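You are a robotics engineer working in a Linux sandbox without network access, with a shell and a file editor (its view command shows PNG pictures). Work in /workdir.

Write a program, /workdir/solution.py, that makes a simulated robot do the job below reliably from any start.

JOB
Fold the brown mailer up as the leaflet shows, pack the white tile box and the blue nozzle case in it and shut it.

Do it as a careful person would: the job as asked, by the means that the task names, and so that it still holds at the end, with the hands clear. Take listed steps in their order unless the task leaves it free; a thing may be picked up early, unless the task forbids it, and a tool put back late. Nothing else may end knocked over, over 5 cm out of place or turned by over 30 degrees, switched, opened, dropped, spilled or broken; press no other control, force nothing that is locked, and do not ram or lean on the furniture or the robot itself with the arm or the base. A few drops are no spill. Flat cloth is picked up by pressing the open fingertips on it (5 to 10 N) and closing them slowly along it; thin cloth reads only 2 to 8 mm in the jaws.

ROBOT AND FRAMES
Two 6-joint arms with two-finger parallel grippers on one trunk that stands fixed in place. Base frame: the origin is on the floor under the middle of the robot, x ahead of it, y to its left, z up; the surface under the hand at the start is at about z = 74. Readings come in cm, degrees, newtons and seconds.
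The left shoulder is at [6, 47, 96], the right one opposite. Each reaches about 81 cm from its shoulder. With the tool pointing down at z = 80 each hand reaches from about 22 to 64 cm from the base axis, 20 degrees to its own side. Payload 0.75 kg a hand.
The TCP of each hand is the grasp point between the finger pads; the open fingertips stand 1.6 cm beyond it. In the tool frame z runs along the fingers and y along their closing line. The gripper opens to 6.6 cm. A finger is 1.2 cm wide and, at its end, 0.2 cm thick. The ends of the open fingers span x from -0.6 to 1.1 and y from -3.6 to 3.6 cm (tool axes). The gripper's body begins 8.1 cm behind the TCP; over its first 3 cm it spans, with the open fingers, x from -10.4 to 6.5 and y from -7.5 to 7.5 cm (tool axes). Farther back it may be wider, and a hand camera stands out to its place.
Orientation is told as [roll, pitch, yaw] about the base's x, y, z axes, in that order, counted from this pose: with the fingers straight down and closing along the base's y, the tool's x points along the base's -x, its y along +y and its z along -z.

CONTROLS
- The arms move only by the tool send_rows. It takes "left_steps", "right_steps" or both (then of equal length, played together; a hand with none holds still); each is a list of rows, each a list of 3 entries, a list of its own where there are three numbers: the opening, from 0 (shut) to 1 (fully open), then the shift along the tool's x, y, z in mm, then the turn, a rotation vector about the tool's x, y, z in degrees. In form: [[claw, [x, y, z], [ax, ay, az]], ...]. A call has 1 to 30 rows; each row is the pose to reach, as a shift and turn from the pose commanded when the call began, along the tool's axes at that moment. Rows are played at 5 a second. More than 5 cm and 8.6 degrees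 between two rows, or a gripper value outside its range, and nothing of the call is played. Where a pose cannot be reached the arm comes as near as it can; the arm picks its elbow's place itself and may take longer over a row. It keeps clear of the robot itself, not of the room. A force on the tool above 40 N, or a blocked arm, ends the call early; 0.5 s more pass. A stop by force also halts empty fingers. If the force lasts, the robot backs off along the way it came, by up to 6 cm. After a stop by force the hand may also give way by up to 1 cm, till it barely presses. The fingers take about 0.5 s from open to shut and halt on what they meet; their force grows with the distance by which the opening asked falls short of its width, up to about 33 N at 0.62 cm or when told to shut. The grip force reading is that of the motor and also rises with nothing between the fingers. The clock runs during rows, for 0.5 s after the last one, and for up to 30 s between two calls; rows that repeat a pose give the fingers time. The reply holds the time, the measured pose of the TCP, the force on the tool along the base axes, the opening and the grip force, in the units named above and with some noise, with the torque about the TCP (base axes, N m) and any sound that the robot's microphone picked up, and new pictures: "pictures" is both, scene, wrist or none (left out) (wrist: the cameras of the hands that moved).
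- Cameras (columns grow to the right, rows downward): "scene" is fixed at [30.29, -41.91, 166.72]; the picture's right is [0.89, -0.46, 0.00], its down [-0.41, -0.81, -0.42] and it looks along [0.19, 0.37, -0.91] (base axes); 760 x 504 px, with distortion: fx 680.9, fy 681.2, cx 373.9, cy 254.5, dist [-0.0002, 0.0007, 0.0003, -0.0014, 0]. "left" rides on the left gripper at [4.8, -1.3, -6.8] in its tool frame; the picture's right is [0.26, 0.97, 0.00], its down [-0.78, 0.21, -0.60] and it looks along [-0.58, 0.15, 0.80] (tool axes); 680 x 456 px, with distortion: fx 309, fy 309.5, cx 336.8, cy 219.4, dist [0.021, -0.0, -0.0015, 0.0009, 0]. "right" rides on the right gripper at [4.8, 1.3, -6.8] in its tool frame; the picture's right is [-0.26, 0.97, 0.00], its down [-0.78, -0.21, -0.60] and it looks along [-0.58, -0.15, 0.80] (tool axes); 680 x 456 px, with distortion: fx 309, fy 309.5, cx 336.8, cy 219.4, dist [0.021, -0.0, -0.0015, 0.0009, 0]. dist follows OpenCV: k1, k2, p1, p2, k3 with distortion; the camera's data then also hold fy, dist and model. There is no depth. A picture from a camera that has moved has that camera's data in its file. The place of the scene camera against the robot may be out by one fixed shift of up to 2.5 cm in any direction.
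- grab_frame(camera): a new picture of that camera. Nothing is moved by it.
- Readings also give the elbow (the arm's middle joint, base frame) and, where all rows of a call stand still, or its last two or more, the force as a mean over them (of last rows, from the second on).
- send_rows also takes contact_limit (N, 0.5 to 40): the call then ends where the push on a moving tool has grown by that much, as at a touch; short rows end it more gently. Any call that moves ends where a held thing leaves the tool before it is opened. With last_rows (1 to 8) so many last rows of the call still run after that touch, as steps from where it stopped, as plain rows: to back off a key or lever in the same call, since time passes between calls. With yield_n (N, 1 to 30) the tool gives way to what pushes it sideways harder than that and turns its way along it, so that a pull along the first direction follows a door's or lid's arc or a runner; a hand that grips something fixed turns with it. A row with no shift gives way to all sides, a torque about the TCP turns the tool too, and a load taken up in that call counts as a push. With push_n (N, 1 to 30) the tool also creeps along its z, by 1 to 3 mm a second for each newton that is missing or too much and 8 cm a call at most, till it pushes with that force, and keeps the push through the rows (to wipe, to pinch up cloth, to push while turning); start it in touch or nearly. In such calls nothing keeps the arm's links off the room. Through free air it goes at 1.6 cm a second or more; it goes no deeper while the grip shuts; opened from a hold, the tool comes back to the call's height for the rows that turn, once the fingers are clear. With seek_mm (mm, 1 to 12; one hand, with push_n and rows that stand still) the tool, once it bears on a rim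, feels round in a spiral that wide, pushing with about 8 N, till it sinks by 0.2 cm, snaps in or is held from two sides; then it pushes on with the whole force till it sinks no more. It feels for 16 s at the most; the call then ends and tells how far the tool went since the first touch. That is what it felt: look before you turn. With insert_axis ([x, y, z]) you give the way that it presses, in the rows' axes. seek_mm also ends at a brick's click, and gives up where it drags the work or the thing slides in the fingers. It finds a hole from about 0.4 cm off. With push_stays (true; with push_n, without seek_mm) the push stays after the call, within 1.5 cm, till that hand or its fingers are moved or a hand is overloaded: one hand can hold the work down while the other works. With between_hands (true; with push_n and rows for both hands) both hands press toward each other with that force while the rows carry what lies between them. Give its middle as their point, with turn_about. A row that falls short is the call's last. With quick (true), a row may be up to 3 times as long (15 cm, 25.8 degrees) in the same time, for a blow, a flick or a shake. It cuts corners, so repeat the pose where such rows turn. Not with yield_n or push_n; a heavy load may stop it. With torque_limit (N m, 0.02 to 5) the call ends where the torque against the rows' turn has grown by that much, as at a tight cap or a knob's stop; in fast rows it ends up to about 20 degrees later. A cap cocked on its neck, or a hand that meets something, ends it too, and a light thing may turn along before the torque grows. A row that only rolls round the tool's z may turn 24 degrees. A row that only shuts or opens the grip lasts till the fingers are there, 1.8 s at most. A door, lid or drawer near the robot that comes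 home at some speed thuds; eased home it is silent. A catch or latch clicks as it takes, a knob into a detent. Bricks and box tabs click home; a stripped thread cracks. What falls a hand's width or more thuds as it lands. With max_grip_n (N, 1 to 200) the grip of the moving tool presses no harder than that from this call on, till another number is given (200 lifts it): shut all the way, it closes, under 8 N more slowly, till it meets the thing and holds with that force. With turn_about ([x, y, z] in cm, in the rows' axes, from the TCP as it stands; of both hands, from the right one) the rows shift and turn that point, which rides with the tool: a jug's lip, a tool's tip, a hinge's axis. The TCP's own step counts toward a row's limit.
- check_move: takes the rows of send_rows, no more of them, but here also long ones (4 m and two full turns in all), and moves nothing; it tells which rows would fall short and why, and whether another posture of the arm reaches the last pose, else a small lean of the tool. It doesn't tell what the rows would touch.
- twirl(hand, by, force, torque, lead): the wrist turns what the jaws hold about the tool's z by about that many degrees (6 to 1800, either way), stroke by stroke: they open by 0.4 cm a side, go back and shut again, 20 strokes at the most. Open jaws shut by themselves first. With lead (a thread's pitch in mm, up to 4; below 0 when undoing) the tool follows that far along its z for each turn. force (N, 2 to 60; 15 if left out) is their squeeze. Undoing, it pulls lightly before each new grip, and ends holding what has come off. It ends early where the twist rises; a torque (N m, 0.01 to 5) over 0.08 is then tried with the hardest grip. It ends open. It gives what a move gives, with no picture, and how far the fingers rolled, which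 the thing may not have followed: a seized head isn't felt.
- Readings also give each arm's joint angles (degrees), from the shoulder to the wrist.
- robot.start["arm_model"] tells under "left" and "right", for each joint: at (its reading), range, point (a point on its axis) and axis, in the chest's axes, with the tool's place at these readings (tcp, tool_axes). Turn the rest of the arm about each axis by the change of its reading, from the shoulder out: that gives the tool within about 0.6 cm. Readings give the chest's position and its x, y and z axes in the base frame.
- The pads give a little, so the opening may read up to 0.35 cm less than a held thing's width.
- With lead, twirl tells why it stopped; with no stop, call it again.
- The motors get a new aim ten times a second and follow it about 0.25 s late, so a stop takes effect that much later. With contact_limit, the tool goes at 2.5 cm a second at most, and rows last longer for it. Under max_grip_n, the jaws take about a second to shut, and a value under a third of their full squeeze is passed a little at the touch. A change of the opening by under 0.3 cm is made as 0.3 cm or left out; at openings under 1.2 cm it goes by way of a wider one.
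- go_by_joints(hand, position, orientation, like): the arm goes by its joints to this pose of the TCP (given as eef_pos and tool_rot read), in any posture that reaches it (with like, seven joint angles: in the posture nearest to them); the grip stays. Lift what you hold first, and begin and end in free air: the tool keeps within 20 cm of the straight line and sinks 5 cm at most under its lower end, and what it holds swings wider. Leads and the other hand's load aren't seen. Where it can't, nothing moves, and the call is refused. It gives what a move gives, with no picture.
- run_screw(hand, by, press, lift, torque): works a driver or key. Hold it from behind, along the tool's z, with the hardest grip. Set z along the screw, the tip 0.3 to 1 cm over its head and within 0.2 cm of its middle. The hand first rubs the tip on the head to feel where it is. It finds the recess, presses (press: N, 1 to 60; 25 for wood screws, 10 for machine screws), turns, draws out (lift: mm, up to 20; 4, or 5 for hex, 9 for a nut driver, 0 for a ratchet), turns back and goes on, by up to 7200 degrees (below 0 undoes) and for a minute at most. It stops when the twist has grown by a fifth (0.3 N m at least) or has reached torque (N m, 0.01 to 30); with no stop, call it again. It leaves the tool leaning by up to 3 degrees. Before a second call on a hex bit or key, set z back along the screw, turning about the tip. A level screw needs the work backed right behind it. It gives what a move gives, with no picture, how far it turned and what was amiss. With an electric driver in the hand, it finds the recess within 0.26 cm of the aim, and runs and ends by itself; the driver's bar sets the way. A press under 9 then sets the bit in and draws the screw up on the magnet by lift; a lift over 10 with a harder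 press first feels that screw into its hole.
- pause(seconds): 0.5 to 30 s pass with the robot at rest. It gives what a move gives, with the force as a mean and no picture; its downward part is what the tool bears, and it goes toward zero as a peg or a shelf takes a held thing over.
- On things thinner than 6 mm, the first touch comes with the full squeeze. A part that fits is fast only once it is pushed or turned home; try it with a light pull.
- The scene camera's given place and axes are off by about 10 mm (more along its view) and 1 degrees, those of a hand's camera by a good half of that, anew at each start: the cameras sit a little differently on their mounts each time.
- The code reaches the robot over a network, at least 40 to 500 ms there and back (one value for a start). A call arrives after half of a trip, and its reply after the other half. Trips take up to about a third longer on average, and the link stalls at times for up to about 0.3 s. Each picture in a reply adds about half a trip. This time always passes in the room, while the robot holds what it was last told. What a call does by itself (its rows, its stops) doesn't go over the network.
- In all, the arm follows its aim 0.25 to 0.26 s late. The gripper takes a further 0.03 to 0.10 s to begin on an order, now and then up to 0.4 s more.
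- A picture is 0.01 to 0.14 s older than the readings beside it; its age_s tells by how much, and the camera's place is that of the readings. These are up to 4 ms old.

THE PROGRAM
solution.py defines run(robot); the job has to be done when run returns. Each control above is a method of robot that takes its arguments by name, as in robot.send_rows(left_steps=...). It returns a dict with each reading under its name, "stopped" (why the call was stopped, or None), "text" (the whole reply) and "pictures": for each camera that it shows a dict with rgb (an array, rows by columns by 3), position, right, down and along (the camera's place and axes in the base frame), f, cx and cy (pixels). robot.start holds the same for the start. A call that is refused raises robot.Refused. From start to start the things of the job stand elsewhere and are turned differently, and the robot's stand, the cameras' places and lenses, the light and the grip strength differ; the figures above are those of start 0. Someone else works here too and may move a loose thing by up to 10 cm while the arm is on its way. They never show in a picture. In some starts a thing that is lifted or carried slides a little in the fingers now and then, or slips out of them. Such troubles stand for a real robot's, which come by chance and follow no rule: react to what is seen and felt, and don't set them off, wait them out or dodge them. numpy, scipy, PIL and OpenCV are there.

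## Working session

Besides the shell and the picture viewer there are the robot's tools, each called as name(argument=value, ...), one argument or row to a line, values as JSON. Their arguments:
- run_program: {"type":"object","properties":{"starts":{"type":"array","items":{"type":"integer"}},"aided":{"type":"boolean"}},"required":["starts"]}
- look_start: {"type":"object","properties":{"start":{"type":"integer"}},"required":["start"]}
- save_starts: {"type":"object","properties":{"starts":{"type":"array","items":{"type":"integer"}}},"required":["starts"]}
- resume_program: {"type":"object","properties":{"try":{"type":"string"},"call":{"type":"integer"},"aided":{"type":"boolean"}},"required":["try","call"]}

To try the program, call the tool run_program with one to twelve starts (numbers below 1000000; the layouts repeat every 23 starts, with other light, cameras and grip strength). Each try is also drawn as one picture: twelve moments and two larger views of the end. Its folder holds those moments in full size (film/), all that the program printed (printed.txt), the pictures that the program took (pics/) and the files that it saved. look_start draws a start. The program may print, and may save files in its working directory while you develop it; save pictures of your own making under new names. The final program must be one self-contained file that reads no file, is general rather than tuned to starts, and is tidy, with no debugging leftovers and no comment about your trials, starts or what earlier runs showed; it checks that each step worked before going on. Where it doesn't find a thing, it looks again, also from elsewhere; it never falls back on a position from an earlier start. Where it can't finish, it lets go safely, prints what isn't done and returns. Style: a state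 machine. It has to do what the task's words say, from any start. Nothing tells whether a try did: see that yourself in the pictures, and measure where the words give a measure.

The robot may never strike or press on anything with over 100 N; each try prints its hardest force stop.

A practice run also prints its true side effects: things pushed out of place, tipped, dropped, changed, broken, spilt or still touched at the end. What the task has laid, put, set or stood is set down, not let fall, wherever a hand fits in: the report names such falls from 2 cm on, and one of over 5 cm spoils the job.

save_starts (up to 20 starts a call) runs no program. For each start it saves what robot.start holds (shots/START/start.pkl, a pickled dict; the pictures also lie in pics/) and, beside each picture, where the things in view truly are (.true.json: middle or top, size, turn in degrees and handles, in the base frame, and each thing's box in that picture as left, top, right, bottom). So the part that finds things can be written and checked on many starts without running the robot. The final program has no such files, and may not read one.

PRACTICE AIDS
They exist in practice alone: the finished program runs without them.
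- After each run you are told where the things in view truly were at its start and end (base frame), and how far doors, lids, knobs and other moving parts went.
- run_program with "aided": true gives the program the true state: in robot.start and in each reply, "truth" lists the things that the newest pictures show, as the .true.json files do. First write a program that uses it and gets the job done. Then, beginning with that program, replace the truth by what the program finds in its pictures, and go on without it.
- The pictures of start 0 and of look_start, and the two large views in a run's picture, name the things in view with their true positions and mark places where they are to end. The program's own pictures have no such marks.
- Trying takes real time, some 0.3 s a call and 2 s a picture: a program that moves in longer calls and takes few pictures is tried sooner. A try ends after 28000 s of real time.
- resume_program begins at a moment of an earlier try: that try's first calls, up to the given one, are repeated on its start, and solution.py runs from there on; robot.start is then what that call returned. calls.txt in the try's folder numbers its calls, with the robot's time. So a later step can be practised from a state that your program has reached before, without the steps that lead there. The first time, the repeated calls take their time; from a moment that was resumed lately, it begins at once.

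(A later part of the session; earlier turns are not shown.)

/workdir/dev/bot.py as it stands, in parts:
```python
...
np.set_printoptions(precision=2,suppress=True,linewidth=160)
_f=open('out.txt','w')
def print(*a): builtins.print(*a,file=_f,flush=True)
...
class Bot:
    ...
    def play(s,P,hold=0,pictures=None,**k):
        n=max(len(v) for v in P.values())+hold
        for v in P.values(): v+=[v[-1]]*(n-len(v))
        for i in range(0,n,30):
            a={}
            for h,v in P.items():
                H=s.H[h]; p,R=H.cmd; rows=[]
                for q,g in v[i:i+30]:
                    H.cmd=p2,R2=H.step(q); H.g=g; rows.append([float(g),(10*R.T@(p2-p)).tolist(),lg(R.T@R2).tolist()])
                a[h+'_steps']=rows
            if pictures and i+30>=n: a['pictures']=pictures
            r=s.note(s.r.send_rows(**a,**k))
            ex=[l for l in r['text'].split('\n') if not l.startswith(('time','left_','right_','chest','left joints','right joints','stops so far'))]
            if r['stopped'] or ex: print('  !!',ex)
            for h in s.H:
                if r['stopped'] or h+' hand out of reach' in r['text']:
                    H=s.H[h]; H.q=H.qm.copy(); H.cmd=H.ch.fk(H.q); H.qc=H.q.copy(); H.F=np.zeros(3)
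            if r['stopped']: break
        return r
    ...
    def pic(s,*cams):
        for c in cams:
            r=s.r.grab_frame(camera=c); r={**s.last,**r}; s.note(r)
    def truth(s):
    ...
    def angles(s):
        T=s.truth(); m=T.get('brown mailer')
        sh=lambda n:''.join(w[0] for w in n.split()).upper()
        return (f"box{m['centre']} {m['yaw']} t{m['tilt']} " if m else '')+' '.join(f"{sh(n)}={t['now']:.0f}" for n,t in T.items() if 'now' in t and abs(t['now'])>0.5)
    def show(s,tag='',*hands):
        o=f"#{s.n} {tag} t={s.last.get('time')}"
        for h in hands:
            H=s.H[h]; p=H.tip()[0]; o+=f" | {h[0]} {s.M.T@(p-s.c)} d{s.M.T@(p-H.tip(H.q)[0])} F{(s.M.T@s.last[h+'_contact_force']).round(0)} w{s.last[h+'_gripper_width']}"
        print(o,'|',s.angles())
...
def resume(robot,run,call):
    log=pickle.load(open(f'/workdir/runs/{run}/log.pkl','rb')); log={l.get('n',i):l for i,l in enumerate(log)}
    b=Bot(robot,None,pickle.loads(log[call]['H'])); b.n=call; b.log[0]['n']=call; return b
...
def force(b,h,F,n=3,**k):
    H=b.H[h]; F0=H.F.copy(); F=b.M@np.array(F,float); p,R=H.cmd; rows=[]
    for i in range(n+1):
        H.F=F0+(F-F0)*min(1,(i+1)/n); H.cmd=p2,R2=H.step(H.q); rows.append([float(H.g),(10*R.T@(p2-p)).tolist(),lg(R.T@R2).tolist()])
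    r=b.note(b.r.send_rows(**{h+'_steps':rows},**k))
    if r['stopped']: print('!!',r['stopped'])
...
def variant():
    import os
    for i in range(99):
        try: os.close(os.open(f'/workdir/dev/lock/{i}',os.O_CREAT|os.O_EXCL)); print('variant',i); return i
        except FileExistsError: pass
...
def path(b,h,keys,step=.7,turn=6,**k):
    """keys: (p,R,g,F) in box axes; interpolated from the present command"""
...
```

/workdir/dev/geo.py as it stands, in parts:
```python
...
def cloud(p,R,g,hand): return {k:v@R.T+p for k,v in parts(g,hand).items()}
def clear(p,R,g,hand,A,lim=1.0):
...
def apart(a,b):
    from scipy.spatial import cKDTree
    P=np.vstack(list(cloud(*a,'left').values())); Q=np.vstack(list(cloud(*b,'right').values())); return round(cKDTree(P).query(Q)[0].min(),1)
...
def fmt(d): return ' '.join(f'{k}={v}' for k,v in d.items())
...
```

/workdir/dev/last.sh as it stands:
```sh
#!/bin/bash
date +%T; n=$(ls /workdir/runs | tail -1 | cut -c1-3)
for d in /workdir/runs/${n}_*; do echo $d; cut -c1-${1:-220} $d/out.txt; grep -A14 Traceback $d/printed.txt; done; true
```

resume_program(
  try="021_start11",
  call=28,
  aided=true,
)

```text
start 11: the program ran to its end; ended at 105 s after 19 calls; force stops 0; side effects: lab mailer is still touched; picture: runs/027_start11/film.png
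truly, at the start (base frame, cm): brown mailer middle [32.0, 5.1, 74.1], turned -94.0 degrees; white tile box middle [40.5, 28.8, 74.8], turned -66.0 degrees; brown mailer inside top [32.4, 5.1, 74.3], turned -94.0 degrees; blue nozzle case middle [42.2, -24.0, 74.9], turned -121.0 degrees; brown mailer right inner wall middle [30.8, -13.0, 74.1], turned to -0.0 degrees (shut 90.0, open 0.0); brown mailer right wall top middle [31.0, -9.7, 74.1], turned to -0.0 degrees (shut 90.0, open 0.0); brown mailer left inner wall middle [33.2, 23.1, 74.1], turned to -0.0 degrees (shut 90.0, open 0.0); brown mailer right outer wall middle [31.2, -6.3, 74.1], turned to -0.0 degrees (shut 90.0, open 0.0); brown mailer right back ear middle [38.9, -5.4, 74.1], turned to 0.0 degrees (shut 90.0, open 0.0); brown mailer left wall top middle [33.0, 19.8, 74.1], turned to -0.0 degrees (shut 90.0, open 0.0); brown mailer left back ear middle [40.2, 14.6, 74.1], turned to 0.0 degrees (shut 90.0, open 0.0); brown mailer left outer wall middle [32.8, 16.5, 74.1], turned to -0.0 degrees (shut 90.0, open 0.0); brown mailer right front ear middle [23.8, -4.4, 74.1], turned to -0.0 degrees (shut 90.0, open 0.0); brown mailer left lid wing middle [47.8, 13.5, 74.1], turned to 0.0 degrees (shut 90.0, open 0.0); brown mailer right lid wing middle [46.5, -5.3, 74.1], turned to 0.0 degrees (shut 90.0, open 0.0); brown mailer back wall middle [39.7, 4.6, 74.1], turned to -0.0 degrees (shut 90.0, open 0.0)
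truly, at the end (base frame, cm): brown mailer middle [41.4, 8.6, 74.1], turned -58.0 degrees; white tile box middle [41.5, 29.6, 74.8], turned -54.0 degrees; brown mailer inside top [41.7, 8.8, 74.3], turned -58.0 degrees; blue nozzle case middle [42.2, -24.0, 74.9], turned -121.0 degrees; brown mailer front wall middle [34.9, 4.5, 74.1], turned to 0.0 degrees (shut 90.0, open 0.0); brown mailer back wall middle [47.2, 12.1, 76.3], turned to 45.3 degrees (shut 90.0, open 0.0); brown mailer right front ear middle [40.2, -3.9, 74.2], turned to 0.0 degrees (shut 90.0, open 0.0); brown mailer left outer wall middle [35.4, 18.3, 74.2], turned to 0.1 degrees (shut 90.0, open 0.0); brown mailer left back ear middle [41.8, 20.6, 76.2], turned to 0.0 degrees (shut 90.0, open 0.0); brown mailer left front ear middle [29.7, 13.1, 74.2], turned to 0.1 degrees (shut 90.0, open 0.0); brown mailer left wall top middle [33.6, 21.1, 74.2], turned to 0.1 degrees (shut 90.0, open 0.0); brown mailer right back ear middle [51.1, 3.5, 77.2], turned to 45.9 degrees (shut 90.0, open 0.0); brown mailer lid middle [51.7, 14.9, 81.7], turned to -0.5 degrees (shut 90.0, open 0.0); brown mailer right outer wall middle [47.4, -1.1, 74.2], turned to 0.1 degrees (shut 90.0, open 0.0); brown mailer left lid wing middle [46.7, 22.9, 81.6], turned to 0.0 degrees (shut 90.0, open 0.0); brown mailer left inner wall middle [31.9, 23.9, 74.2], turned to 0.1 degrees (shut 90.0, open 0.0)
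truly, parts that move: brown mailer right inner wall turns from 90 (shut) to 0 (open) degrees: -0 at the start, -0 to -0 on the way, -0 at the end; brown mailer right wall top turns from 90 (shut) to 0 (open) degrees: -0 at the start, -0 to -0 on the way, -0 at the end; brown mailer left inner wall turns from 90 (shut) to 0 (open) degrees: -0 at the start, -0 to 0.1 on the way, 0.1 at the end; brown mailer right outer wall turns from 90 (shut) to 0 (open) degrees: -0 at the start, -0 to 0.5 on the way, 0.1 at the end; brown mailer right back ear turns from 90 (shut) to 0 (open) degrees: 0 at the start, 0 to 93.7 on the way, 45.9 at the end; brown mailer left wall top turns from 90 (shut) to 0 (open) degrees: -0 at the start, -0 to 0.2 on the way, 0.1 at the end; brown mailer left back ear turns from 90 (shut) to 0 (open) degrees: 0 at the start, 0 to 0 on the way, 0 at the end; brown mailer left outer wall turns from 90 (shut) to 0 (open) degrees: -0 at the start, -0 to 0.5 on the way, 0.1 at the end
```

```bash
cd /workdir; dev/last.sh 200
```

```text
10:03:08
/workdir/runs/027_start11
#33 drag t=74.5 | l [6.1  3.2  0.42] d[ 0.6   0.7  -0.38] F[-10.   4.   9.] w6.04 | box[37.4, 5.5, 74.1] -88.0 t0 BW=46 RBE=46
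#34 held t=76.0 | l [6.13 3.13 0.39] d[ 0.04  0.63 -0.41] F[-6.  3. 25.] w6.01 | box[37.5, 5.6, 74.1] -88.0 t0 BW=46 RBE=46
0 every row is in reach
-1.5 every row is in reach
-3 every row is in reach
#40 edge t=86.3 | r [-1.55 -4.43  2.43] d[ 5.83 -2.37  0.72] F[ 1.  3. -8.] w6.59 | box[39.5, 6.9, 74.1] -74.0 t0 BW=46 RBE=46
#41 off t=88.3 | r [-8.13 -2.36  1.59] d[ 0.03 -0.3  -0.26] F[ 7. 14. -7.] w6.59 | box[39.5, 6.9, 74.1] -74.0 t0 BW=46 RBE=46
#43 edge t=94.7 | r [-2.68 -5.04  2.8 ] d[ 4.7  -2.98  1.09] F[ 8.  7. -6.] w6.59 | box[40.6, 7.7, 74.1] -66.0 t0 BW=46 RBE=46
#44 off t=96.6 | r [-8.36 -2.17  1.47] d[-0.19 -0.11 -0.38] F[12. 12. -6.] w6.59 | box[40.6, 7.7, 74.1] -66.0 t0 BW=46 RBE=46
#46 edge t=102.9 | r [-3.65 -5.04  2.7 ] d[ 3.73 -2.98  0.99] F[ 5.  3. -8.] w6.59 | box[41.4, 8.6, 74.1] -58.0 t0 BW=45 RBE=46
#47 off t=104.8 | r [-8.14 -2.27  1.51] d[ 0.03 -0.2  -0.33] F[14. 10. -7.] w6.59 | box[41.4, 8.6, 74.1] -58.0 t0 BW=45 RBE=46
```

```bash
cd /workdir; cat dev/base0.py | head -30; cat dev/cal3.py | head -70; python3 -c "
import pickle,numpy as np
np.set_printoptions(precision=2,suppress=True,linewidth=160)
print(pickle.load(open('dev/cal11.pkl','rb')))"; head -c 900 runs/021_start11/out.txt; sed -n 1,12p runs/021_start11/calls.txt | cut -c1-160
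```

```text
import numpy as np, pickle, time, os
from scipy.spatial.transform import Rotation as Rot
R0=np.diag([-1.,1,-1])
def rpy2R(r): return Rot.from_euler('xyz',r,degrees=True).as_matrix()@R0
def R2rpy(R): return Rot.from_matrix(R@R0).as_euler('xyz',degrees=True)
class Arm:
    def __init__(s,robot,name):
        s.r=robot; s.n=name
        s.p=np.array(robot.start[name+'_eef_pos'],float); s.R=rpy2R(robot.start[name+'_tool_rot']); s.g=1.0
    def rows(s,p,R,g,n=None,step=3.0,turn=7.0):
        d=s.R.T@(np.array(p)-s.p); w=Rot.from_matrix(s.R.T@R).as_rotvec(degrees=True)
        n=n or int(max(1,np.ceil(np.linalg.norm(d)/step),np.ceil(np.linalg.norm(w)/turn)))
        return [[g,(d*10*(i+1)/n).tolist(),(w*(i+1)/n).tolist()] for i in range(n)]
    def go(s,p,R,g=None,n=None,hold=0,**k):
        g=s.g if g is None else g
        rows=s.rows(p,R,g,n); rows+= [rows[-1]]*hold
        r=s.r.send_rows(**{s.n+'_steps':rows},**k)
        s.p=np.array(p,float); s.R=R; s.g=g
        return r
import sys,pickle; sys.path.insert(0,'dev')
from flat import *
np.set_printoptions(precision=2,suppress=True,linewidth=200)
out=pickle.load(open('/tmp/cal.pkl','rb')); C={}
for h in('left','right'):
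  O=[o for o in out if o['h']==h and o['inf']['med']<.6 and o['inf']['n']>400]; ch=Chain(O[0]['am'][h]); D=[]
  for o in O:
    q=np.array(o['r'][h+'_joint angles'])[J]; Rt=rpy2R(o['r'][h+'_tool_rot']); pt=np.array(o['r'][h+'_eef_pos']); c=o['c']
    q=ch.ik(pt,Rt,q)[0]
    D.append((q,Rt.T@(c['position']-pt),Rt.T@camR(c),o))
  sh=np.array([6,47*(1 if h=='left' else -1),96])
  def res(x,pr=True):
    r=[]
    for q,mp,mR,o in D:
        p,R=ch.fk(q+x[:6]); p=rv(x[15:18])@(p-sh)+sh+x[12:15]; R=rv(x[15:18])@R
        cp=p+R@(mp+x[6:9]); cR=R@rv(x[9:12])@mR
        r+=[*(cp-o['p']),*(lg(cR@o['R'].T)*.4)]
    return np.r_[r,x*.05*np.r_[[.5]*6,[2]*3,[2]*3,[1]*3,[1]*3]] if pr else np.reshape(r,(-1,6))
  s=least_squares(res,np.zeros(18)); C[h]=s.x; print(h,np.sqrt((res(s.x,False)**2).mean(0)),s.x, np.sqrt(np.diag(np.linalg.inv(s.jac.T@s.jac)))*.07)
o=[o for o in out if o['h']=='scene'][0]; C['scene']=(o['p'],o['R'])
pickle.dump(C,open('dev/cal11.pkl','wb'))
{'left': array([ 0.93,  0.01, -0.11, -3.55,  0.17,  2.04, -0.68,  0.43,  0.51,  0.28, -0.11, -0.16,  0.2 , -0.26, -0.08,  0.24,  0.15, -0.23]), 'right': array([ 0.05,  0.37, -0.1 ,  0.03,  1.43,  2.07,  0.62, -0.41, -0.4 ,  0.15,  0.29,  0.17,  0.76, -0.17,  0.39,  0.1 ,  0.46,  0.01]), 'scene': (array([ 20.95, -10.54, 166.94]), array([[ 0.68, -0.72,  0.14],
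       [-0.73, -0.67,  0.14],
       [-0.01, -0.19, -0.98]]))}
#27 ear t=56.3 | r [ 4.32 -8.23  4.81] d[ 0.02 -0.03  0.06] F[-2. -5. -0.] w0.0 | box[32.5, 5.4, 74.2] -92.0 t0 RBE=94 RLW=1 BW=49 L=-1
#28 ear off t=58.9 | r [  5.93 -14.87   6.26] d[-0.05  0.09 -0.04] F[ 8.  7. -9.] w0.0 | box[32.5, 5.4, 74.2] -92.0 t0 RBE=46 RLW=1 BW=48
#34 edge t=75.1 | r [  2.94 -16.57   2.75] d[0.19 1.26 0.69] F[ 7.  0. -9.] w6.59 | box[32.6, 5.3, 74.1] -91.0 t0 RIW=-39 RWT=-14 ROW=34 RBE=46 BW=48 RLW=1
#35 off t=77.1 | r [  2.8  -18.66   2.37] d[ 0.05 -0.05  0.18] F[ 7.  6. -8.] w6.59 | box[32.6, 5.3, 74.1] -91.0 t0 RIW=-17 RWT=-1 BW=48 ROW=13 RBE=46
#37 edge t=82.9 | r [  2.5  -16.61   2.51] d[-0.25  1.21  0.45] F[  3.  -3. -10.] w6.59 | box[32.6, 5.3, 74.1] -91.0 t0 RIW=-34 RWT=-9 ROW=31 RBE=46 BW=48 RLW=1
#38 off t=84.8 | r [  2.58 -18.63   2.19] d[-0.17 -0.02 -0.01] F[ 7.  8. -7.] w6.59 | box[32.6, 5.3, 74.1] -91.0 t0 RIW=-16 BW=48 ROW=13 RBE=46
#40 edge t=90.1 4.0 s send_rows
2 6.6 s send_rows
3 8.3 s send_rows
4 9.9 s send_rows
5 14.4 s send_rows
6 16.7 s send_rows
7 18.7 s send_rows
8 20.6 s send_rows
9 22.3 s send_rows
10 24.7 s send_rows
11 27.0 s send_rows
12 29.9 s send_rows
```

```bash
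mkdir -p /workdir/src; cd /workdir/src; cat > a_motion.py <<'EOF'
import cv2
import numpy as np
from collections import namedtuple
from scipy.optimize import least_squares
from scipy.spatial import cKDTree
from scipy.spatial.transform import Rotation

# Units are cm, degrees and newtons throughout.
EX, EY, EZ = np.eye(3)
ZERO = np.zeros(3)
SIDE = {"left": 1, "right": -1}
OTHER = {"left": "right", "right": "left"}


class Trouble(Exception):
    """A step cannot be finished."""


# ---------------------------------------------------------------- geometry

def sin(a):
    return np.sin(np.radians(a))


def cos(a):
    return np.cos(np.radians(a))


def vec(*v):
    return np.array(v, float)


def norm(v):
    return float(np.linalg.norm(v))


def unit(v):
    return np.asarray(v, float) / norm(v)


def rot(v):
    """Rotation matrix of a rotation vector."""
    return cv2.Rodrigues(np.radians(np.asarray(v, float)))[0]


def rotvec(R):
    return Rotation.from_matrix(R).as_rotvec(degrees=True)


def tool(z, x):
    """Tool axes with the fingers along z and the camera side toward x."""
    z = unit(z)
    x = unit(x - z * (x @ z))
    return np.stack([x, np.cross(z, x), z], 1)


def aim(hand, azimuth, elevation, roll):
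    """Tool axes for a hand that reaches in from its own side of the mailer.

    Azimuth swings the wrist toward the lid. At roll 0 the camera hangs below
    the fingers, at -90 it faces the robot, at 180 it is on top."""
    s = SIDE[hand]
    flat = vec(sin(azimuth), s * cos(azimuth), 0)
    below = flat * sin(elevation) - EZ * cos(elevation)
    across = vec(cos(azimuth), -s * sin(azimuth), 0)
    return tool(-flat * cos(elevation) - EZ * sin(elevation), below * cos(roll) + across * sin(roll))


# -------------------------------------------------------------------- arms

# A goal for a hand in the mailer's frame: the point midway between the
# fingertips, the tool's axes, the opening and the force that it is to exert.
Key = namedtuple("Key", "p R grip force", defaults=[ZERO])

TIP = 1.6
HALF_OPENING = 3.3
JOINTS = [0, 1, 3, 4, 5, 6]
JOINT_STIFFNESS = vec(.75, 4, 4, .175, .65, .175)
JOINT_LAG = vec(.18, .75, .5, .1, .3, .25)
JOINT_SAG = vec(0, .45, -.1, 0, .1, 0)


def finger_key(p, R, grip, side, force=ZERO):
    """The key that puts the pad of the finger on the given side at p."""
    y = R[:, 1] * np.sign(R[:, 1] @ side)
    return Key(p - y * HALF_OPENING * grip - .45 * R[:, 0], R, grip, force)


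class Arm:
    """Kinematics of one arm, its calibration and what it has been told."""

    def __init__(self, name, start):
        model = start["arm_model"][name]
        chest = vec(0, 0, round(start["chest position"][2]))
        self.name = name
        self.zero = np.array(model["at"])[JOINTS]
        self.limits = np.array(model["range"])[JOINTS]
        self.points = np.array(model["point"])[JOINTS] + chest
        self.axes = np.array([unit(a) for a in np.array(model["axis"])[JOINTS]])
        self.tcp = np.array(model["tcp"]) + chest
        self.tcp_axes = Rotation.from_matrix(np.array(model["tool_axes"]).T).as_matrix()
        self.shoulder = vec(6, 47 * SIDE[name], chest[2])
        # Joint offsets, camera shift and turn, shoulder shift and turn.
        self.errors = np.zeros(18)
        self.grip = 1.0
        self.lagging = np.zeros(6)
        self.sag = JOINT_SAG.copy()
        self.read(start)
        self.reset()

    def chain(self, q):
        R, t, points, axes = np.eye(3), ZERO, [], []
        for point, axis, angle in zip(self.points, self.axes, q - self.zero):
            points.append(R @ point + t)
            axes.append(R @ axis)
            Q = rot(axis * angle)
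            t, R = t + R @ (point - Q @ point), R @ Q
        return R @ self.tcp + t, R @ self.tcp_axes, np.array(points), np.array(axes)

    def invert(self, p, R, q):
        """Joint angles near q for a pose as the motors read it, and what is left over."""
        weight = vec(1, 1, 1, .3, .3, .3)
        for _ in range(40):
            p_now, R_now, points, axes = self.chain(q)
            miss = np.r_[p - p_now, rotvec(R @ R_now.T)] * weight
            if norm(miss) < .005:
                break
            J = np.vstack([np.radians(np.cross(axes, p_now - points)).T, axes.T]) * weight[:, None]
            dq = np.linalg.solve(J.T @ J + 1e-4 * np.eye(6), J.T @ miss)
            q = np.clip(q + dq * min(1, 15 / np.abs(dq).max()), *self.limits.T)
        return q, norm(miss)

    def true_tcp(self, q, errors=None):
        e = self.errors if errors is None else errors
        p, R = self.chain(q + e[:6])[:2]
        B = rot(e[15:])
        return B @ (p - self.shoulder) + self.shoulder + e[12:15], B @ R

    def tip(self, q):
        p, R = self.true_tcp(q)
        return p + TIP * R[:, 2], R

    def solve(self, tip, R, q):
        e = self.errors
        B = rot(e[15:])
        p = B.T @ (tip - TIP * R[:, 2] - self.shoulder - e[12:15]) + self.shoulder
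        q, miss = self.invert(p, B.T @ R, q + e[:6])
        return q - e[:6], miss

    def read(self, reply):
        R = Rotation.from_euler("xyz", reply[self.name + "_tool_rot"], degrees=True).as_matrix()
        q = np.array(reply[self.name + "_joint angles"])[JOINTS]
        self.measured = self.invert(np.array(reply[self.name + "_eef_pos"]), R * [-1, 1, -1], q)[0]
        self.width = reply[self.name + "_gripper_width"]

    def reset(self):
        """After a stop the robot takes the pose where it stands as the commanded one."""
        self.goal = self.measured.copy()
        self.force = ZERO
        self.command = self.chain(self.goal)[:2]

    def lead(self, q, force):
        """The pose to command so that the soft joints stand at q and exert this force."""
        self.lagging = np.clip(self.lagging + (q - self.goal) / .25, -1, 1)
        self.goal, self.force = q, force
        p, R, points, axes = self.chain(q)
        torque = np.cross(axes, p + TIP * R[:, 2] - points) @ force / 100
        return self.chain(q + JOINT_LAG * self.lagging - self.sag + torque / JOINT_STIFFNESS)[:2]


class Rig:
    """Moves both hands through keys that are given in the mailer's frame."""

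    def __init__(self, robot):
        self.robot = robot
        self.arms = {name: Arm(name, robot.start) for name in SIDE}
        self.origin, self.axes = vec(35, 0, 74), np.eye(3)

    def call(self, control, **arguments):
        reply = getattr(self.robot, control)(**arguments)
        if "left_eef_pos" in reply:
            for arm in self.arms.values():
                arm.read(reply)
        return reply

    def local(self, p, R):
        return self.axes.T @ (p - self.origin), self.axes.T @ R

    def key(self, hand):
        """What the hand was last told."""
        arm = self.arms[hand]
        return Key(*self.local(*arm.tip(arm.goal)), arm.grip, self.axes.T @ arm.force)

    def at(self, hand):
        """Where the fingertips have got to."""
        arm = self.arms[hand]
        return self.local(*arm.tip(arm.measured))[0]

    def lag(self, hand):
        return self.key(hand).p - self.at(hand)

    def joints(self, hand, p, R, q):
        q, miss = self.arms[hand].solve(self.origin + self.axes @ p, self.axes @ R, q)
        if miss > .5:
            raise Trouble(f"a pose is out of the {hand} arm's reach")
        return q

    def go(self, paths, step=.7, turn=6.5, dwell=0, **options):
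        """Play each hand's keys in straight lines; keys of the same index are reached together."""
        last = {hand: self.key(hand) for hand in paths}
        plan = {hand: [] for hand in paths}
        for i in range(max(map(len, paths.values()))):
            goal = {hand: keys[min(i, len(keys) - 1)] for hand, keys in paths.items()}
            count = int(np.ceil(max(max(1, norm(goal[h].p - a.p) / step, norm(rotvec(a.R.T @ goal[h].R)) / turn,
                                        norm((goal[h].force - a.force) * [1, 1, .3]) / 2) for h, a in last.items())))
            for hand, a in last.items():
                b = goal[hand]
                q = plan[hand][-1][0] if plan[hand] else self.arms[hand].goal
                swing = rotvec(a.R.T @ b.R)
                for u in np.arange(1, count + 1) / count:
                    q = self.joints(hand, a.p + (b.p - a.p) * u, a.R @ rot(swing * u), q)
                    plan[hand].append((q, a.grip + (b.grip - a.grip) * u, a.force + (b.force - a.force) * u))
            last = goal
        return self.play({hand: rows + rows[-1:] * dwell for hand, rows in plan.items()}, **options)

    def play(self, plan, **options):
        """Send rows of joint goals, opening and force. Tells whether all were played."""
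        poses = {hand: [(*self.arms[hand].command, self.arms[hand].grip)] for hand in plan}
        for rows in zip(*plan.values()):
            ends = {h: (*self.arms[h].lead(q, self.axes @ force), grip) for h, (q, grip, force) in zip(plan, rows)}
            moves = {h: (p - poses[h][-1][0], rotvec(poses[h][-1][1].T @ R)) for h, (p, R, _) in ends.items()}
            count = int(np.ceil(max(max(1, norm(d) / 4.8, norm(w) / 8.3) for d, w in moves.values())))
            for hand, (d, w) in moves.items():
                p, R, _ = poses[hand][-1]
                poses[hand] += [(p + d * u, R @ rot(w * u), ends[hand][2]) for u in np.arange(1, count + 1) / count]
        for i in range(0, len(next(iter(poses.values()))) - 1, 30):
            steps = {}
            for hand, track in poses.items():
                (p0, R0, _), *batch = track[i:i + 31]
                steps[hand + "_steps"] = [[float(np.clip(grip, 0, 1)), (10 * R0.T @ (p - p0)).tolist(),
                                           rotvec(R0.T @ R).tolist()] for p, R, grip in batch]
                self.arms[hand].command, self.arms[hand].grip = batch[-1][:2], batch[-1][2]
            reply = self.call("send_rows", **steps, **options)
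            short = [hand for hand in SIDE if hand + " hand out of reach" in reply["text"]]
            for hand in SIDE if reply["stopped"] else short:
                self.arms[hand].reset()
            if reply["stopped"] or short:
                return False
        return True

    def settle(self, *hands, tolerance=.12):
        """In free air, trim the joints' commands until the fingertips are at their goal."""
        for _ in range(3):
            off = [hand for hand in hands if norm(self.lag(hand)) > tolerance]
            if not off:
                return
            for arm in map(self.arms.get, off):
                miss = arm.goal - arm.measured
                miss[np.abs(miss) < .06] = 0
                arm.sag = arm.sag - miss * np.where(np.sign(miss) * arm.lagging > .9, .8, .3)
                arm.lagging = np.where(miss != 0, np.sign(miss), arm.lagging)
            self.play({hand: [(self.arms[hand].goal, self.arms[hand].grip, ZERO)] * 2 for hand in off})
EOF
cd /workdir; python3 - <<'EOF'
import pickle
s=pickle.load(open('shots/11/start.pkl','rb')); print([k for k in s]); print(s['chest position'] if 'chest position' in s else None)
for i in range(23):
    s=pickle.load(open(f'shots/{i}/start.pkl','rb')); print(i,s.get('chest position'),s['left_eef_pos'],s['right_eef_pos'],s['arm_model']['left']['point'][0],[round(x) for x in s['pictures']['scene']['position']])
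EOF
grep -rh "out of reach" runs/*/out.txt | head -3 | cut -c1-500
```

```text
['stopped', 'text', 'time', 'left_eef_pos', 'left_tool_rot', 'left_contact_force', 'left_ft_torque', 'left_gripper_width', 'left_grasp_force', 'left_joint angles', 'left_elbow', 'right_eef_pos', 'right_tool_rot', 'right_contact_force', 'right_ft_torque', 'right_gripper_width', 'right_grasp_force', 'right_joint angles', 'right_elbow', 'chest position', 'chest axes', 'pictures', 'arm_model']
[0.01, -0.0, 96.03]
0 [0.02, -0.02, 96.0] [28.66, 3.07, 107.11] [36.39, -39.7, 99.88] [6.0, 47.0, -4.8] [30, -42, 167]
1 [0.01, 0.0, 96.01] [32.31, 14.17, 100.4] [32.53, -13.64, 106.1] [6.0, 47.0, -4.8] [23, -2, 174]
2 [0.01, 0.01, 96.0] [28.78, -1.4, 103.58] [39.63, -38.25, 102.7] [6.0, 47.0, -4.81] [25, -17, 169]
3 [0.0, 0.0, 96.0] [39.12, 14.45, 97.62] [32.61, -13.46, 104.69] [6.0, 47.0, -4.8] [2, -5, 167]
4 [0.01, 0.0, 95.98] [28.75, -0.79, 100.05] [40.77, -32.24, 105.89] [6.0, 47.0, -4.8] [27, -25, 172]
5 [0.01, -0.0, 96.0] [30.71, 43.91, 97.16] [28.31, 5.14, 94.24] [6.0, 47.0, -4.8] [22, 11, 171]
6 [0.01, -0.01, 96.0] [40.04, 11.48, 96.64] [35.31, -22.31, 103.58] [6.0, 47.0, -4.81] [17, -13, 174]
7 [-0.0, 0.01, 95.99] [28.72, 2.61, 106.25] [41.38, -26.34, 103.67] [6.0, 47.0, -4.81] [10, -17, 166]
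8 [-0.02, -0.0, 96.0] [32.37, 14.06, 102.35] [36.82, -19.62, 101.4] [6.0, 47.0, -4.8] [19, -7, 168]
9 [0.0, 0.01, 95.99] [35.16, 1.66, 101.97] [43.3, -34.12, 104.26] [6.0, 47.0, -4.81] [31, -40, 166]
10 [-0.01, -0.0, 96.01] [28.37, 4.86, 107.17] [43.91, -33.47, 103.77] [6.0, 47.0, -4.81] [2, -19, 170]
11 [0.01, -0.0, 96.03] [41.3, 26.17, 102.83] [33.36, -11.45, 103.44] [6.0, 47.0, -4.8] [21, -11, 168]
12 [0.01, 0.01, 96.0] [28.8, -0.77, 100.1] [40.03, -40.47, 103.36] [6.0, 47.0, -4.8] [13, -29, 170]
13 [-0.02, -0.01, 96.0] [28.01, 6.79, 106.75] [32.65, -13.33, 104.79] [6.0, 47.0, -4.8] [22, -1, 172]
14 [0.02, 0.01, 95.98] [30.71, 17.55, 105.83] [28.25, -5.68, 105.19] [6.0, 47.0, -4.81] [11, -4, 170]
15 [0.02, 0.01, 96.01] [36.92, 65.58, 96.72] [35.31, -28.04, 96.73] [6.0, 47.0, -4.8] [24, 13, 188]
16 [0.01, -0.0, 96.0] [35.22, 0.16, 98.0] [41.43, -39.22, 107.38] [6.0, 47.0, -4.81] [13, 6, 200]
17 [-0.02, 0.01, 95.99] [35.19, 22.41, 99.67] [28.15, -5.78, 94.49] [6.0, 47.0, -4.81] [7, 10, 171]
18 [-0.0, -0.0, 96.01] [28.8, 0.73, 105.96] [29.12, -34.88, 103.62] [6.0, 47.0, -4.81] [29, -32, 164]
19 [0.0, 0.01, 96.01] [28.66, -2.05, 96.73] [43.53, -35.85, 102.2] [6.0, 47.0, -4.8] [21, -16, 173]
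20 [-0.01, -0.01, 95.99] [27.17, 9.7, 106.18] [37.16, -18.83, 99.42] [6.0, 47.0, -4.8] [16, -18, 168]
21 [-0.0, 0.01, 95.99] [40.02, 58.14, 93.13] [26.86, -35.72, 105.29] [6.0, 47.0, -4.8] [9, 24, 178]
22 [0.01, 0.0, 95.99] [28.76, 1.7, 107.38] [37.84, -42.26, 102.6] [6.0, 47.0, -4.8] [30, -18, 167]
  !! ['left hand out of reach, approached as far as the arm can: row 4 (row 4: joint 4, 6 at its end (1 is at the shoulder); short by 4.2 cm and 6.0 degrees)']
  !! ["right hand out of reach, approached as far as the arm can: row 3 (row 3: the arm would meet the robot's body; short by 0.3 cm and 0.0 degrees)"]
  !! ["right hand out of reach, approached as far as the arm can: row 1 (row 1: the arm would meet the robot's body; short by 0.5 cm and 0.0 degrees)"]
```

```bash
cd /workdir/src; cat > b_mailer.py <<'EOF'


# ------------------------------------------------------------------ mailer
# The mailer's frame has its origin on the table under the middle of the base,
# x toward the lid, y to the left. Outlines are those of the flat blank.

CARD = .28
Panel = namedtuple("Panel", "parent hinge out outline")


def arc(x, y, radius, start, end, count):
    return [(x + radius * cos(a), y + radius * sin(a)) for a in np.linspace(start, end, count)]


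def mirrored(half):
    return half + [(x, -y) for x, y in half[::-1]]


def lay_out_panels():
    panels = {
        "base": Panel(None, ZERO, EX, mirrored([(-4.64, 8.33), (4.64, 8.33)])),
        "front": Panel("base", -4.64 * EX, -EX, mirrored(arc(-10.7, 0, 1.1, 15, 90, 4) + [(-10.7, 8), (-4.64, 8)])),
        "back": Panel("base", 4.64 * EX, EX, mirrored([(4.64, 8), (10.75, 8)])),
        "lid": Panel("back", 10.75 * EX, EX, mirrored([(10.75, 7.2), (19.7, 7.2)])),
        "tuck": Panel("lid", 19.7 * EX, EX, mirrored([(19.7, 6.7)] + arc(22.9, 4.4, 2.3, 90, 0, 5))),
    }
    ear = [(4.95, 8), (10.55, 8), (10.45, 9.7), (8.9, 12.2), (5.3, 12.2), (4.95, 11.9)]
    wing = [(10.95, 7.2), (11.6, 9.2), (13, 11), (14.9, 12.3), (17.2, 12.3), (19.1, 7.2)]
    for side, s in SIDE.items():
        for name, parent, outline in (
                ("front ear", "front", [(-x, y) for x, y in ear]),
                ("back ear", "back", ear),
                ("wing", "lid", wing),
                ("outer", "base", [(-4.78, 8.33), (4.78, 8.33), (4.78, 14.43), (-4.78, 14.43)]),
                ("top", side + " outer", [(-4.38, 14.43), (4.38, 14.43), (4.38, 15.1), (-4.38, 15.1)]),
                ("inner", side + " top", [(-4.35, 15.1), (4.35, 15.1), (4.05, 21.05), (-4.05, 21.05)])):
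            panels[f"{side} {name}"] = Panel(parent, s * outline[0][1] * EY, s * EY, [(x, s * y) for x, y in outline])
    return panels


PANELS = lay_out_panels()


def fold(angles):
    """Turn and shift of every panel for the given crease angles."""
    poses = {"base": (np.eye(3), ZERO)}
    for name, panel in list(PANELS.items())[1:]:
        R, t = poses[panel.parent]
        Q = rot(np.cross(panel.out, EZ) * angles.get(name, 0))
        hinge = panel.hinge + EZ * CARD / 2
        poses[name] = R @ Q, t + R @ (hinge - Q @ hinge)
    return poses


def spot(angles, name, x, y, z=0.0):
    """Where a point of the flat blank lies once folded, and the way its panel's inner face looks."""
    R, t = fold(angles)[name]
    return R @ vec(x, y, z) + t, R[:, 2]
EOF
cat > ../dev/lab.py <<'EOF'
"""development harness round the program in src/"""
import sys,os,glob,pickle,builtins,copy,types
import numpy as np
np.set_printoptions(precision=2,suppress=True,linewidth=170)
sys.path.insert(0,'/workdir/dev')
for _f in sorted(glob.glob('/workdir/src/*.py')): exec(compile(open(_f).read(),_f,'exec'),globals())
import geo
_out=None
def print(*a):
    global _out
    if DRY: return builtins.print(*a)
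    _out=_out or open('out.txt','w'); builtins.print(*a,file=_out,flush=True)
DRY=False
SHORT={'front':'F','back':'B','lid':'L','tuck':'T'}
for _s in SIDE:
    for _n,_k in(('front ear','FE'),('back ear','BE'),('wing','W'),('outer','O'),('top','P'),('inner','I')): SHORT[f'{_s} {_n}']=_s[0]+_k
TRUE={'front wall':'front','back wall':'back','lid':'lid','tuck flap':'tuck'}
for _s in SIDE:
    for _n,_k in(('front ear','front ear'),('back ear','back ear'),('lid wing','wing'),('outer wall','outer'),('wall top','top'),('inner wall','inner')): TRUE[f'{_s} {_n}']=f'{_s} {_k}'
class Fake:
    def __init__(s,start): s.start=start
class LabRig(Rig):
    def __init__(s,robot):
        s.n=0; s.log=[]; s.A={}; s.last=robot.start; s.worst={}; super().__init__(robot)
    def state(s): return pickle.dumps({k:({h:a.__dict__ for h,a in v.items()} if k=='arms' else v) for k,v in s.__dict__.items() if k not in('robot','log','last')})
    def load(s,st):
        d=pickle.loads(st)
        for h,a in d.pop('arms').items(): s.arms[h].__dict__.update(a)
        s.__dict__.update(d)
    def call(s,control,**k):
        if DRY:
            for a in s.arms.values(): a.measured=a.goal.copy(); a.width=a.grip*6.6
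            s.n+=1; s.t=getattr(s,'t',0)+.8+.2*len(k.get('left_steps') or k.get('right_steps') or []); return {'stopped':None,'text':''}
        r=super().call(control,**k); s.n+=1; s.last={**s.last,**r}
        ex=[l for l in r.get('text','').split('\n') if l and not l.startswith(('time','left_','right_','chest','left joints','right joints','stops so far'))]
        if ex and control!='grab_frame': print('  !!',s.n,ex)
        for t in r.get('truth',[]):
            n=t['name'].replace('brown mailer ','')
            if 'now' in t: s.A[TRUE.get(n,n)]=t['now']
        s.log.append({'n':s.n,'r':r,'S':s.state()}); return r
    def save(s):
        if not DRY: pickle.dump(s.log,open('log.pkl','wb'))
    def truth(s): return {t['name']:t for t in s.last.get('truth',[])}
    def true_frame(s):
        t=s.truth().get('brown mailer')
        if t and not DRY: s.origin=vec(*t['centre'][:2],74); s.axes=rot([0,0,t['yaw']+90])
    def pic(s,*cams):
        for c in cams: DRY or s.call('grab_frame',camera=c)
    def show(s,tag='',*hands,A=None):
        if DRY:
            if A: s.A.update(A)
            a={SHORT[k]:v for k,v in s.A.items()}; K={h:s.key(h) for h in SIDE}; o=f'{tag} t={s.t:.0f} apart={geo.apart(K["left"][:3],K["right"][:3])}'
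            for h in hands: o+=f' | {h[0]} {K[h].p.round(1)} q{s.arms[h].goal.round(0).astype(int)} '+geo.fmt(geo.clear(*K[h][:3],h,a,.6))
            return print(o)
        o=f"#{s.n} {tag} t={s.last.get('time')}"; m=s.truth().get('brown mailer')
        for h in hands: o+=f" |{h[0]}{s.at(h).round(1)} d{-s.lag(h).round(1)} F{(s.axes.T@s.last[h+'_contact_force']).round(0).astype(int)} w{s.last[h+'_gripper_width']}"
        if m: o+=f" |box{m['centre'][:2]} {m['yaw']+90:.0f}"+(f" t{m['tilt']}" if m['tilt'] else '')
        seen={TRUE.get(n.replace('brown mailer ','')) for n in s.truth()}
        print(o,' '.join(f"{SHORT.get(k,k)}={v:.0f}{'' if k in seen else '?'}" for k,v in s.A.items() if abs(v)>1.5))
def resume(robot,run,call):
    log={l.get('n',i):l for i,l in enumerate(pickle.load(open(f'/workdir/runs/{run}/log.pkl','rb')))}
    if DRY: robot=Fake(pickle.load(open(f'/workdir/shots/{run.split("start")[1]}/start.pkl','rb')))
    g=LabRig(robot)
    if 'S' in log[call]: g.load(log[call]['S'])
    else:
        import bot
        for h,H in pickle.loads(log[call]['H']).items(): g.arms[h].__dict__.update(errors=H.x,goal=H.q,command=H.cmd,lagging=H.dir,sag=H.bias,force=H.F,grip=H.g,measured=H.qm)
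    g.n=call; g.last={**g.last,**log[call]['r']}
    if DRY:
        t=g.truth().get('brown mailer'); g.t=0
        if t: g.origin=vec(*t['centre'][:2],74); g.axes=rot([0,0,t['yaw']+90])
    return g
EOF
cat > ../dev/dry.py <<'EOF'
import sys; sys.path.insert(0,'/workdir/dev'); sys.path.insert(0,'/workdir')
import os; os.chdir('/tmp')
import lab; lab.DRY=True
import solution; solution.run(None)
EOF
sed -i "s/^_f=open('out.txt','w')/_f=open('out_old.txt','w')/" ../dev/bot.py
cat > ../solution.py <<'EOF'
import sys; sys.path.insert(0,'/workdir/dev')
from lab import *
def run(robot):
    g=resume(robot,'021_start11',28); g.true_frame()
    try: body(g)
    finally: g.save()
def rise(g,h,d):
    k=g.key(h)._replace(force=ZERO); g.go({h:[k,k._replace(p=k.p+d)]},step=2)
def hold(g,h,x,y,R,grip=0,press=22,up=3):
    z=CARD+max(0,-R[2,0]); g.go({h:[Key(vec(x,y,z+up),R,grip)]},step=3.5); g.go({h:[Key(vec(x,y,z+.9),R,grip),Key(vec(x,y,z),R,grip),Key(vec(x,y,z),R,grip,-press*EZ)]},step=1.2)
def braced(g,h,keys,share=.8):
    k=g.key(OTHER[h]); return {h:keys,OTHER[h]:[k._replace(force=vec(*(-share*a.force[:2]),k.force[2])) for a in keys]}
def pry(g,h,hinge,out,L,R,top,F,T=0,fade=(15,60),tries=3):
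    d=lambda t: out*cos(t)+EZ*sin(t); at=lambda r,t,dz=0,f=ZERO: finger_key(hinge+r*d(t)+EZ*dz,R,1,out,f)
    f=lambda t: -F*np.interp(t,fade,(1,.3))*d(t)+T*min(1,t/10)*d(t+90)
    for k in range(tries):
        g.go({h:[at(L+.6,0,2),at(L+.6,0,.8)]},step=2)
        seq=[at(L+.55,0,dz) for dz in(.4,.1,-.15)]+[at(L+v,0,-.15,-EZ*2) for v in(.4,.2,0)]+[at(L,0,-.15,-EZ*2-out*F*k) for k in(.25,.5,.75,1,1)]
        seq+=[at(L,t,0,f(t)) for t in np.degrees(np.arange(0,1.1,.15)/L)]; g.go(braced(g,h,seq)); g.show('edge',h); t=np.degrees(1.05/L)
        if norm(g.lag(h))<1.2:
            ts=np.degrees(np.arange(1.3,L*np.radians(top),.3)/L); t=ts[-1]
            g.go(braced(g,h,[at(L,t,0,f(t)) for t in ts])); g.show('pried',h)
            if norm(g.lag(h))<1.5: return True
        g.go(braced(g,h,[at(L,t,0,f(t)*.5),at(L,t),at(L+.4,t),at(L+.8,t)])); g.show('off',h); g.true_frame()
    return False
def body(g):
    h='right'; o='left'; g.A.update({'back':48,'right back ear':46})
    rise(g,o,3*EZ); Rh=aim(o,0,52,0); g.go({o:[Key(vec(0,2.5,5),Rh,.9)]},step=3); hold(g,o,0,1,Rh,.9,7)
    g.go({o:[Key(vec(4.8,1,.9),Rh,.9,vec(3,0,-7))]},step=.3); g.show('drag',o); rise(g,o,2*EZ); g.true_frame()
    if DRY: g.origin=g.origin+[4.8,0,0]
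    hold(g,o,.3,-1,Rh,0,25); g.show('held',o); g.true_frame()
    R=rot([0,-10,0])@aim(h,0,72,0)
    g.go({h:[Key(vec(0,-14,11),aim(h,10,65,0),1),Key(vec(-7,-5,6),R,1)]},step=3)
    if not pry(g,h,vec(-4.64,-3.2,0),-EX,6.06,R,55,7,3): return
    def wall(th,r,grip,N):
        p,n=spot({'front':th},'front',-4.64-r,-3.2,-.05); return finger_key(p,R,grip,-EX,n*N)
    for a in((70,5.6,.7,3.5),(85,5,.5,3.5),(105,5,.3,3.5)):
        g.go(braced(g,h,[wall(*a)]),step=.4); g.show(f'{a[0]}',h,A={'front':a[0]})
    g.go(braced(g,h,[wall(70,5.3,.5,1.5),wall(45,6,.5,0)]),step=.8); rise(g,h,vec(0,-2,3)); g.show('out',h,A={'front':55}); g.true_frame(); g.pic('scene')
    if g.A['front']<40: return
    rise(g,o,1.5*EZ); hold(g,o,3,-1,Rh,0,25,1.5); g.true_frame(); R=aim(h,0,60,0)
    def wall(th,off,N):
        p,n=spot({'front':th},'front',-9.7,-3.2,-off); return Key(p-.45*R[:,0],R,0,n*N)
    g.go({h:[wall(48,1.5,0)._replace(p=wall(48,1.5,0).p+3*EZ),wall(48,1.5,0)]},step=2); g.show('behind',h)
    for a in((60,.8,2),(90,.45,3.5),(120,.3,4),(150,.3,4),(167,.3,4)):
        g.go(braced(g,h,[wall(*a)]),step=.5); g.show(f'{a[0]}',h,o,A={'front':a[0]})
    g.go(braced(g,h,[wall(140,.3,2),wall(110,.5,1),wall(80,.8,0)]),step=1); rise(g,h,vec(0,-2,4)); g.show('out',h,A={'front':90}); g.true_frame(); g.pic('scene')
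EOF
cd ..; python3 dev/dry.py
```

```text
drag t=10 apart=15.9 | l [4.8 1.  0.9] q[  40   38  104   73   31 -113] f+/B=-1.5 f+/L=-1.6 f+/lW=-1.0 rail/L=-0.4 rail/lW=-1.6
held t=14 apart=14.2 | l [ 0.3 -1.   0.9] q[  41   40  100   71   30 -109] 
edge t=23 apart=1.0 | r [-7.4 -2.8  1.8] q[ 66  41  88  -5  29 -22] 
pried t=27 apart=0.3 | r [-4.9 -2.8  5.7] q[ 63  38  84  -3  35 -26] 
70 t=28 apart=0.3 | r [-4.5 -2.8  5.9] q[ 63  38  84  -3  36 -27] tip+/F=-0.0
85 t=30 apart=0.3 | r [-3.7 -2.8  5.5] q[ 62  39  83  -2  36 -28] tip+/F=0.0 f+/F=0.1
105 t=31 apart=0.2 | r [-2.6 -2.8  5.3] q[ 61  40  81  -1  36 -30] tip+/F=-0.0 f+/F=0.5
out t=35 apart=3.1 | r [-7.4 -4.8  7.7] q[ 65  31  92  -4  34 -24] 
behind t=42 apart=4.2 | r [-9.2 -2.8  3. ] q[ 62  37  97  34  21 -57] f-/F=-0.5
60 t=43 apart=3.1 | r [-8.  -2.8  4.3] q[ 61  36  95  32  23 -56] tip+/F=0.2 tip-/F=-0.4 f+/F=0.2 f-/F=-0.7 | l [ 3.  -1.   0.9] q[  39   43   94   66   33 -105] rail/L=-0.1 rail/lW=-0.3
90 t=45 apart=2.3 | r [-5.2 -2.8  5.4] q[ 58  37  91  31  27 -57] tip+/F=0.4 tip-/F=-0.2 f+/F=0.4 f-/F=-0.3 | l [ 3.  -1.   0.9] q[  39   43   94   66   33 -105] rail/F=0.3 rail/L=-0.1 rail/lFE=0.6 rail/lW=-0.3
120 t=47 apart=1.1 | r [-2.5 -2.8  5. ] q[ 55  39  87  31  30 -59] tip+/F=0.2 tip-/F=-0.1 f-/F=0.1 | l [ 3.  -1.   0.9] q[  39   43   94   66   33 -105] rail/L=-0.1 rail/lW=-0.3
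150 t=49 apart=0.3 | r [-0.5 -2.8  3.3] q[ 53  43  84  32  31 -62] tip+/F=0.1 tip-/F=-0.1 | l [ 3.  -1.   0.9] q[  39   43   94   66   33 -105] rail/L=-0.1 rail/lW=-0.3 cam/F=0.4 cam/lFE=0.0
167 t=51 apart=0.3 | r [ 0.2 -2.8  1.9] q[ 52  45  82  33  30 -63] tip+/F=0.0 tip-/F=-0.0 | l [ 3.  -1.   0.9] q[  39   43   94   66   33 -105] rail/L=-0.1 rail/lW=-0.3
out t=55 apart=5.3 | r [-6.4 -4.8  9.2] q[ 58  29  97  29  29 -55] 
```

```bash
cd /workdir; cat > dev/srch.py <<'EOF'
import sys,itertools; sys.path.insert(0,'/workdir/dev')
import lab; lab.DRY=True
from lab import *
from scipy.spatial import cKDTree
G=LabRig(Fake(pickle.load(open('/workdir/shots/11/start.pkl','rb'))))
def cl(k,h,A,skip=('tip',)):
    d=geo.clear(*k[:3],h,{SHORT.get(a,a):v for a,v in A.items()},3.0); d={a:v for a,v in d.items() if not a.startswith(skip)}
    return min(((v,a) for a,v in d.items()),default=(3,''))
def pts(k,h): return np.vstack(list(geo.cloud(*k[:3],h).values()))
def reach(k,h,c=(35,0,74)):
    G.origin=vec(*c); a=G.arms[h]; best=None
    for j4,j6 in((0,0),(70,-110),(-70,110),(70,70),(-70,-70),(0,100),(0,-100)):
        q,m=a.solve(G.origin+k.p,k.R,vec(45,30,100,j4,50,j6)); mar=min((q-a.limits[:,0]).min(),(a.limits[:,1]-q).min(),q[4]-10,(q[2]-45)/1.5) if m<.1 else -99
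        if best is None or mar>best[0]: best=(mar,q)
        if mar>15: break
    return best
def holder(h,xy,others,azs=(-30,-15,0,15,30,45),els=(45,55,65,75,85),rolls=(0,-45,-90,-135,180,135,90,45),grip=0,top=8,c=(35,0,74)):
    T=[cKDTree(pts(k,OTHER[h])) for k,A in others]; out=[]
    for az,el,ro in itertools.product(azs,els,rolls):
        R=aim(h,az,el,ro); k=Key(vec(*xy,CARD+max(0,-R[2,0])),R,grip); P=pts(k,h)
        if (P@EX).min()+c[0]<17.5: continue
        ap=min(t.query(P[::2],distance_upper_bound=6)[0].min() for t in T)
        if ap<1: continue
        m=min(cl(k,h,A,('tip','f+/table','f-/table')) for _,A in others)
        if m[0]<.3: continue
        mar,q=reach(k,h,c)
        if mar>3: out.append((round(min(ap-1,m[0],mar/8),2),az,el,ro,round(ap,1),m,round(mar),q.round(0)))
    for o in sorted(out,key=lambda o:-o[0])[:top]: print(*o)
EOF
cat > /tmp/s1.py <<'EOF'
import sys; sys.path.insert(0,'/workdir/dev')
from srch import *
h='right'; B={'back':48}
for Y,ro in((-4,0),(-4,180)):
  R=rot([0,-10,0])@aim(h,0,70,ro); print('stage 1',Y,ro,reach(Key(vec(-7.4,Y,1),R,1),h,(37,0,74)))
  O=[(finger_key(spot({'front':t},'front',-4.64-r,Y)[0],R,g,-EX),{**B,'front':t}) for t,r,g in((0,6.06,1),(55,6.06,1),(105,5,.3))]
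  holder('left',(.3,0),O,top=4,c=(37,0,74))
for Y,ro in((-4,0),(-4,180)):
  R=aim(h,0,60,ro); print('stage 2',Y,ro)
  O=[(Key(spot({'front':t},'front',-9.7,Y,-.3)[0],R,0),{**B,'front':t}) for t in(60,100,130,167)]
  holder('left',(3,0),O,top=4,c=(37,0,74))
EOF
time python3 /tmp/s1.py
```

```text
stage 1 -4 0 (np.float64(8.27350348160321), array([ 60.6 ,  33.3 , 106.3 ,   4.65,  18.27, -35.34]))
0.98 45 75 135 2.0 (np.float64(1.3), 'rail/L') 9 [ 51.  57.  58.  17.  65. 134.]
0.7 30 65 135 2.5 (np.float64(0.7), 'rail/L') 16 [ 47.  53.  69.  30.  54. 136.]
0.5 15 65 135 1.6 (np.float64(0.5), 'f+/F') 21 [ 49.  49.  77.  30.  44. 148.]
0.49 0 65 180 1.5 (np.float64(0.5), 'f+/F') 24 [ 50.  46.  83.  28.  35. 119.]
stage 1 -4 180 (np.float64(8.186490456515191), array([ 60.58,  33.3 , 106.32,   4.86,  18.19, 144.44]))
0.9 15 65 180 1.9 (np.float64(1.3), 'f+/F') 21 [ 49.  49.  77.  30.  44. 103.]
0.67 15 55 45 1.7 (np.float64(0.7), 'f-/F') 22 [  45.   48.   82.   48.   41. -140.]
0.6 30 65 180 1.8 (np.float64(0.6), 'rail/L') 16 [47. 53. 69. 30. 54. 91.]
0.5 0 65 180 2.3 (np.float64(0.5), 'f+/F') 24 [ 50.  46.  83.  28.  35. 119.]
stage 2 -4 0
0.5 0 65 180 2.9 (np.float64(0.5), 'rail/L') 21 [ 48.  49.  77.  27.  38. 119.]
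0.37 0 65 90 1.4 (np.float64(0.5), 'cam/L') 21 [  48.   49.   77.   27.   38. -151.]
0.3 -15 65 -135 2.0 (np.float64(0.3), 'rail/lFE') 21 [50. 47. 81. 20. 31. 95.]
0.26 0 75 180 1.3 (np.float64(0.9), 'f+/F') 15 [ 51.  52.  67.  12.  50. 133.]
stage 2 -4 180
0.3 0 55 45 1.4 (np.float64(0.3), 'rail/lFE') 22 [  46.   47.   84.   49.   32. -128.]
real	0m35.337s
user	0m35.378s
sys	0m0.144s
```

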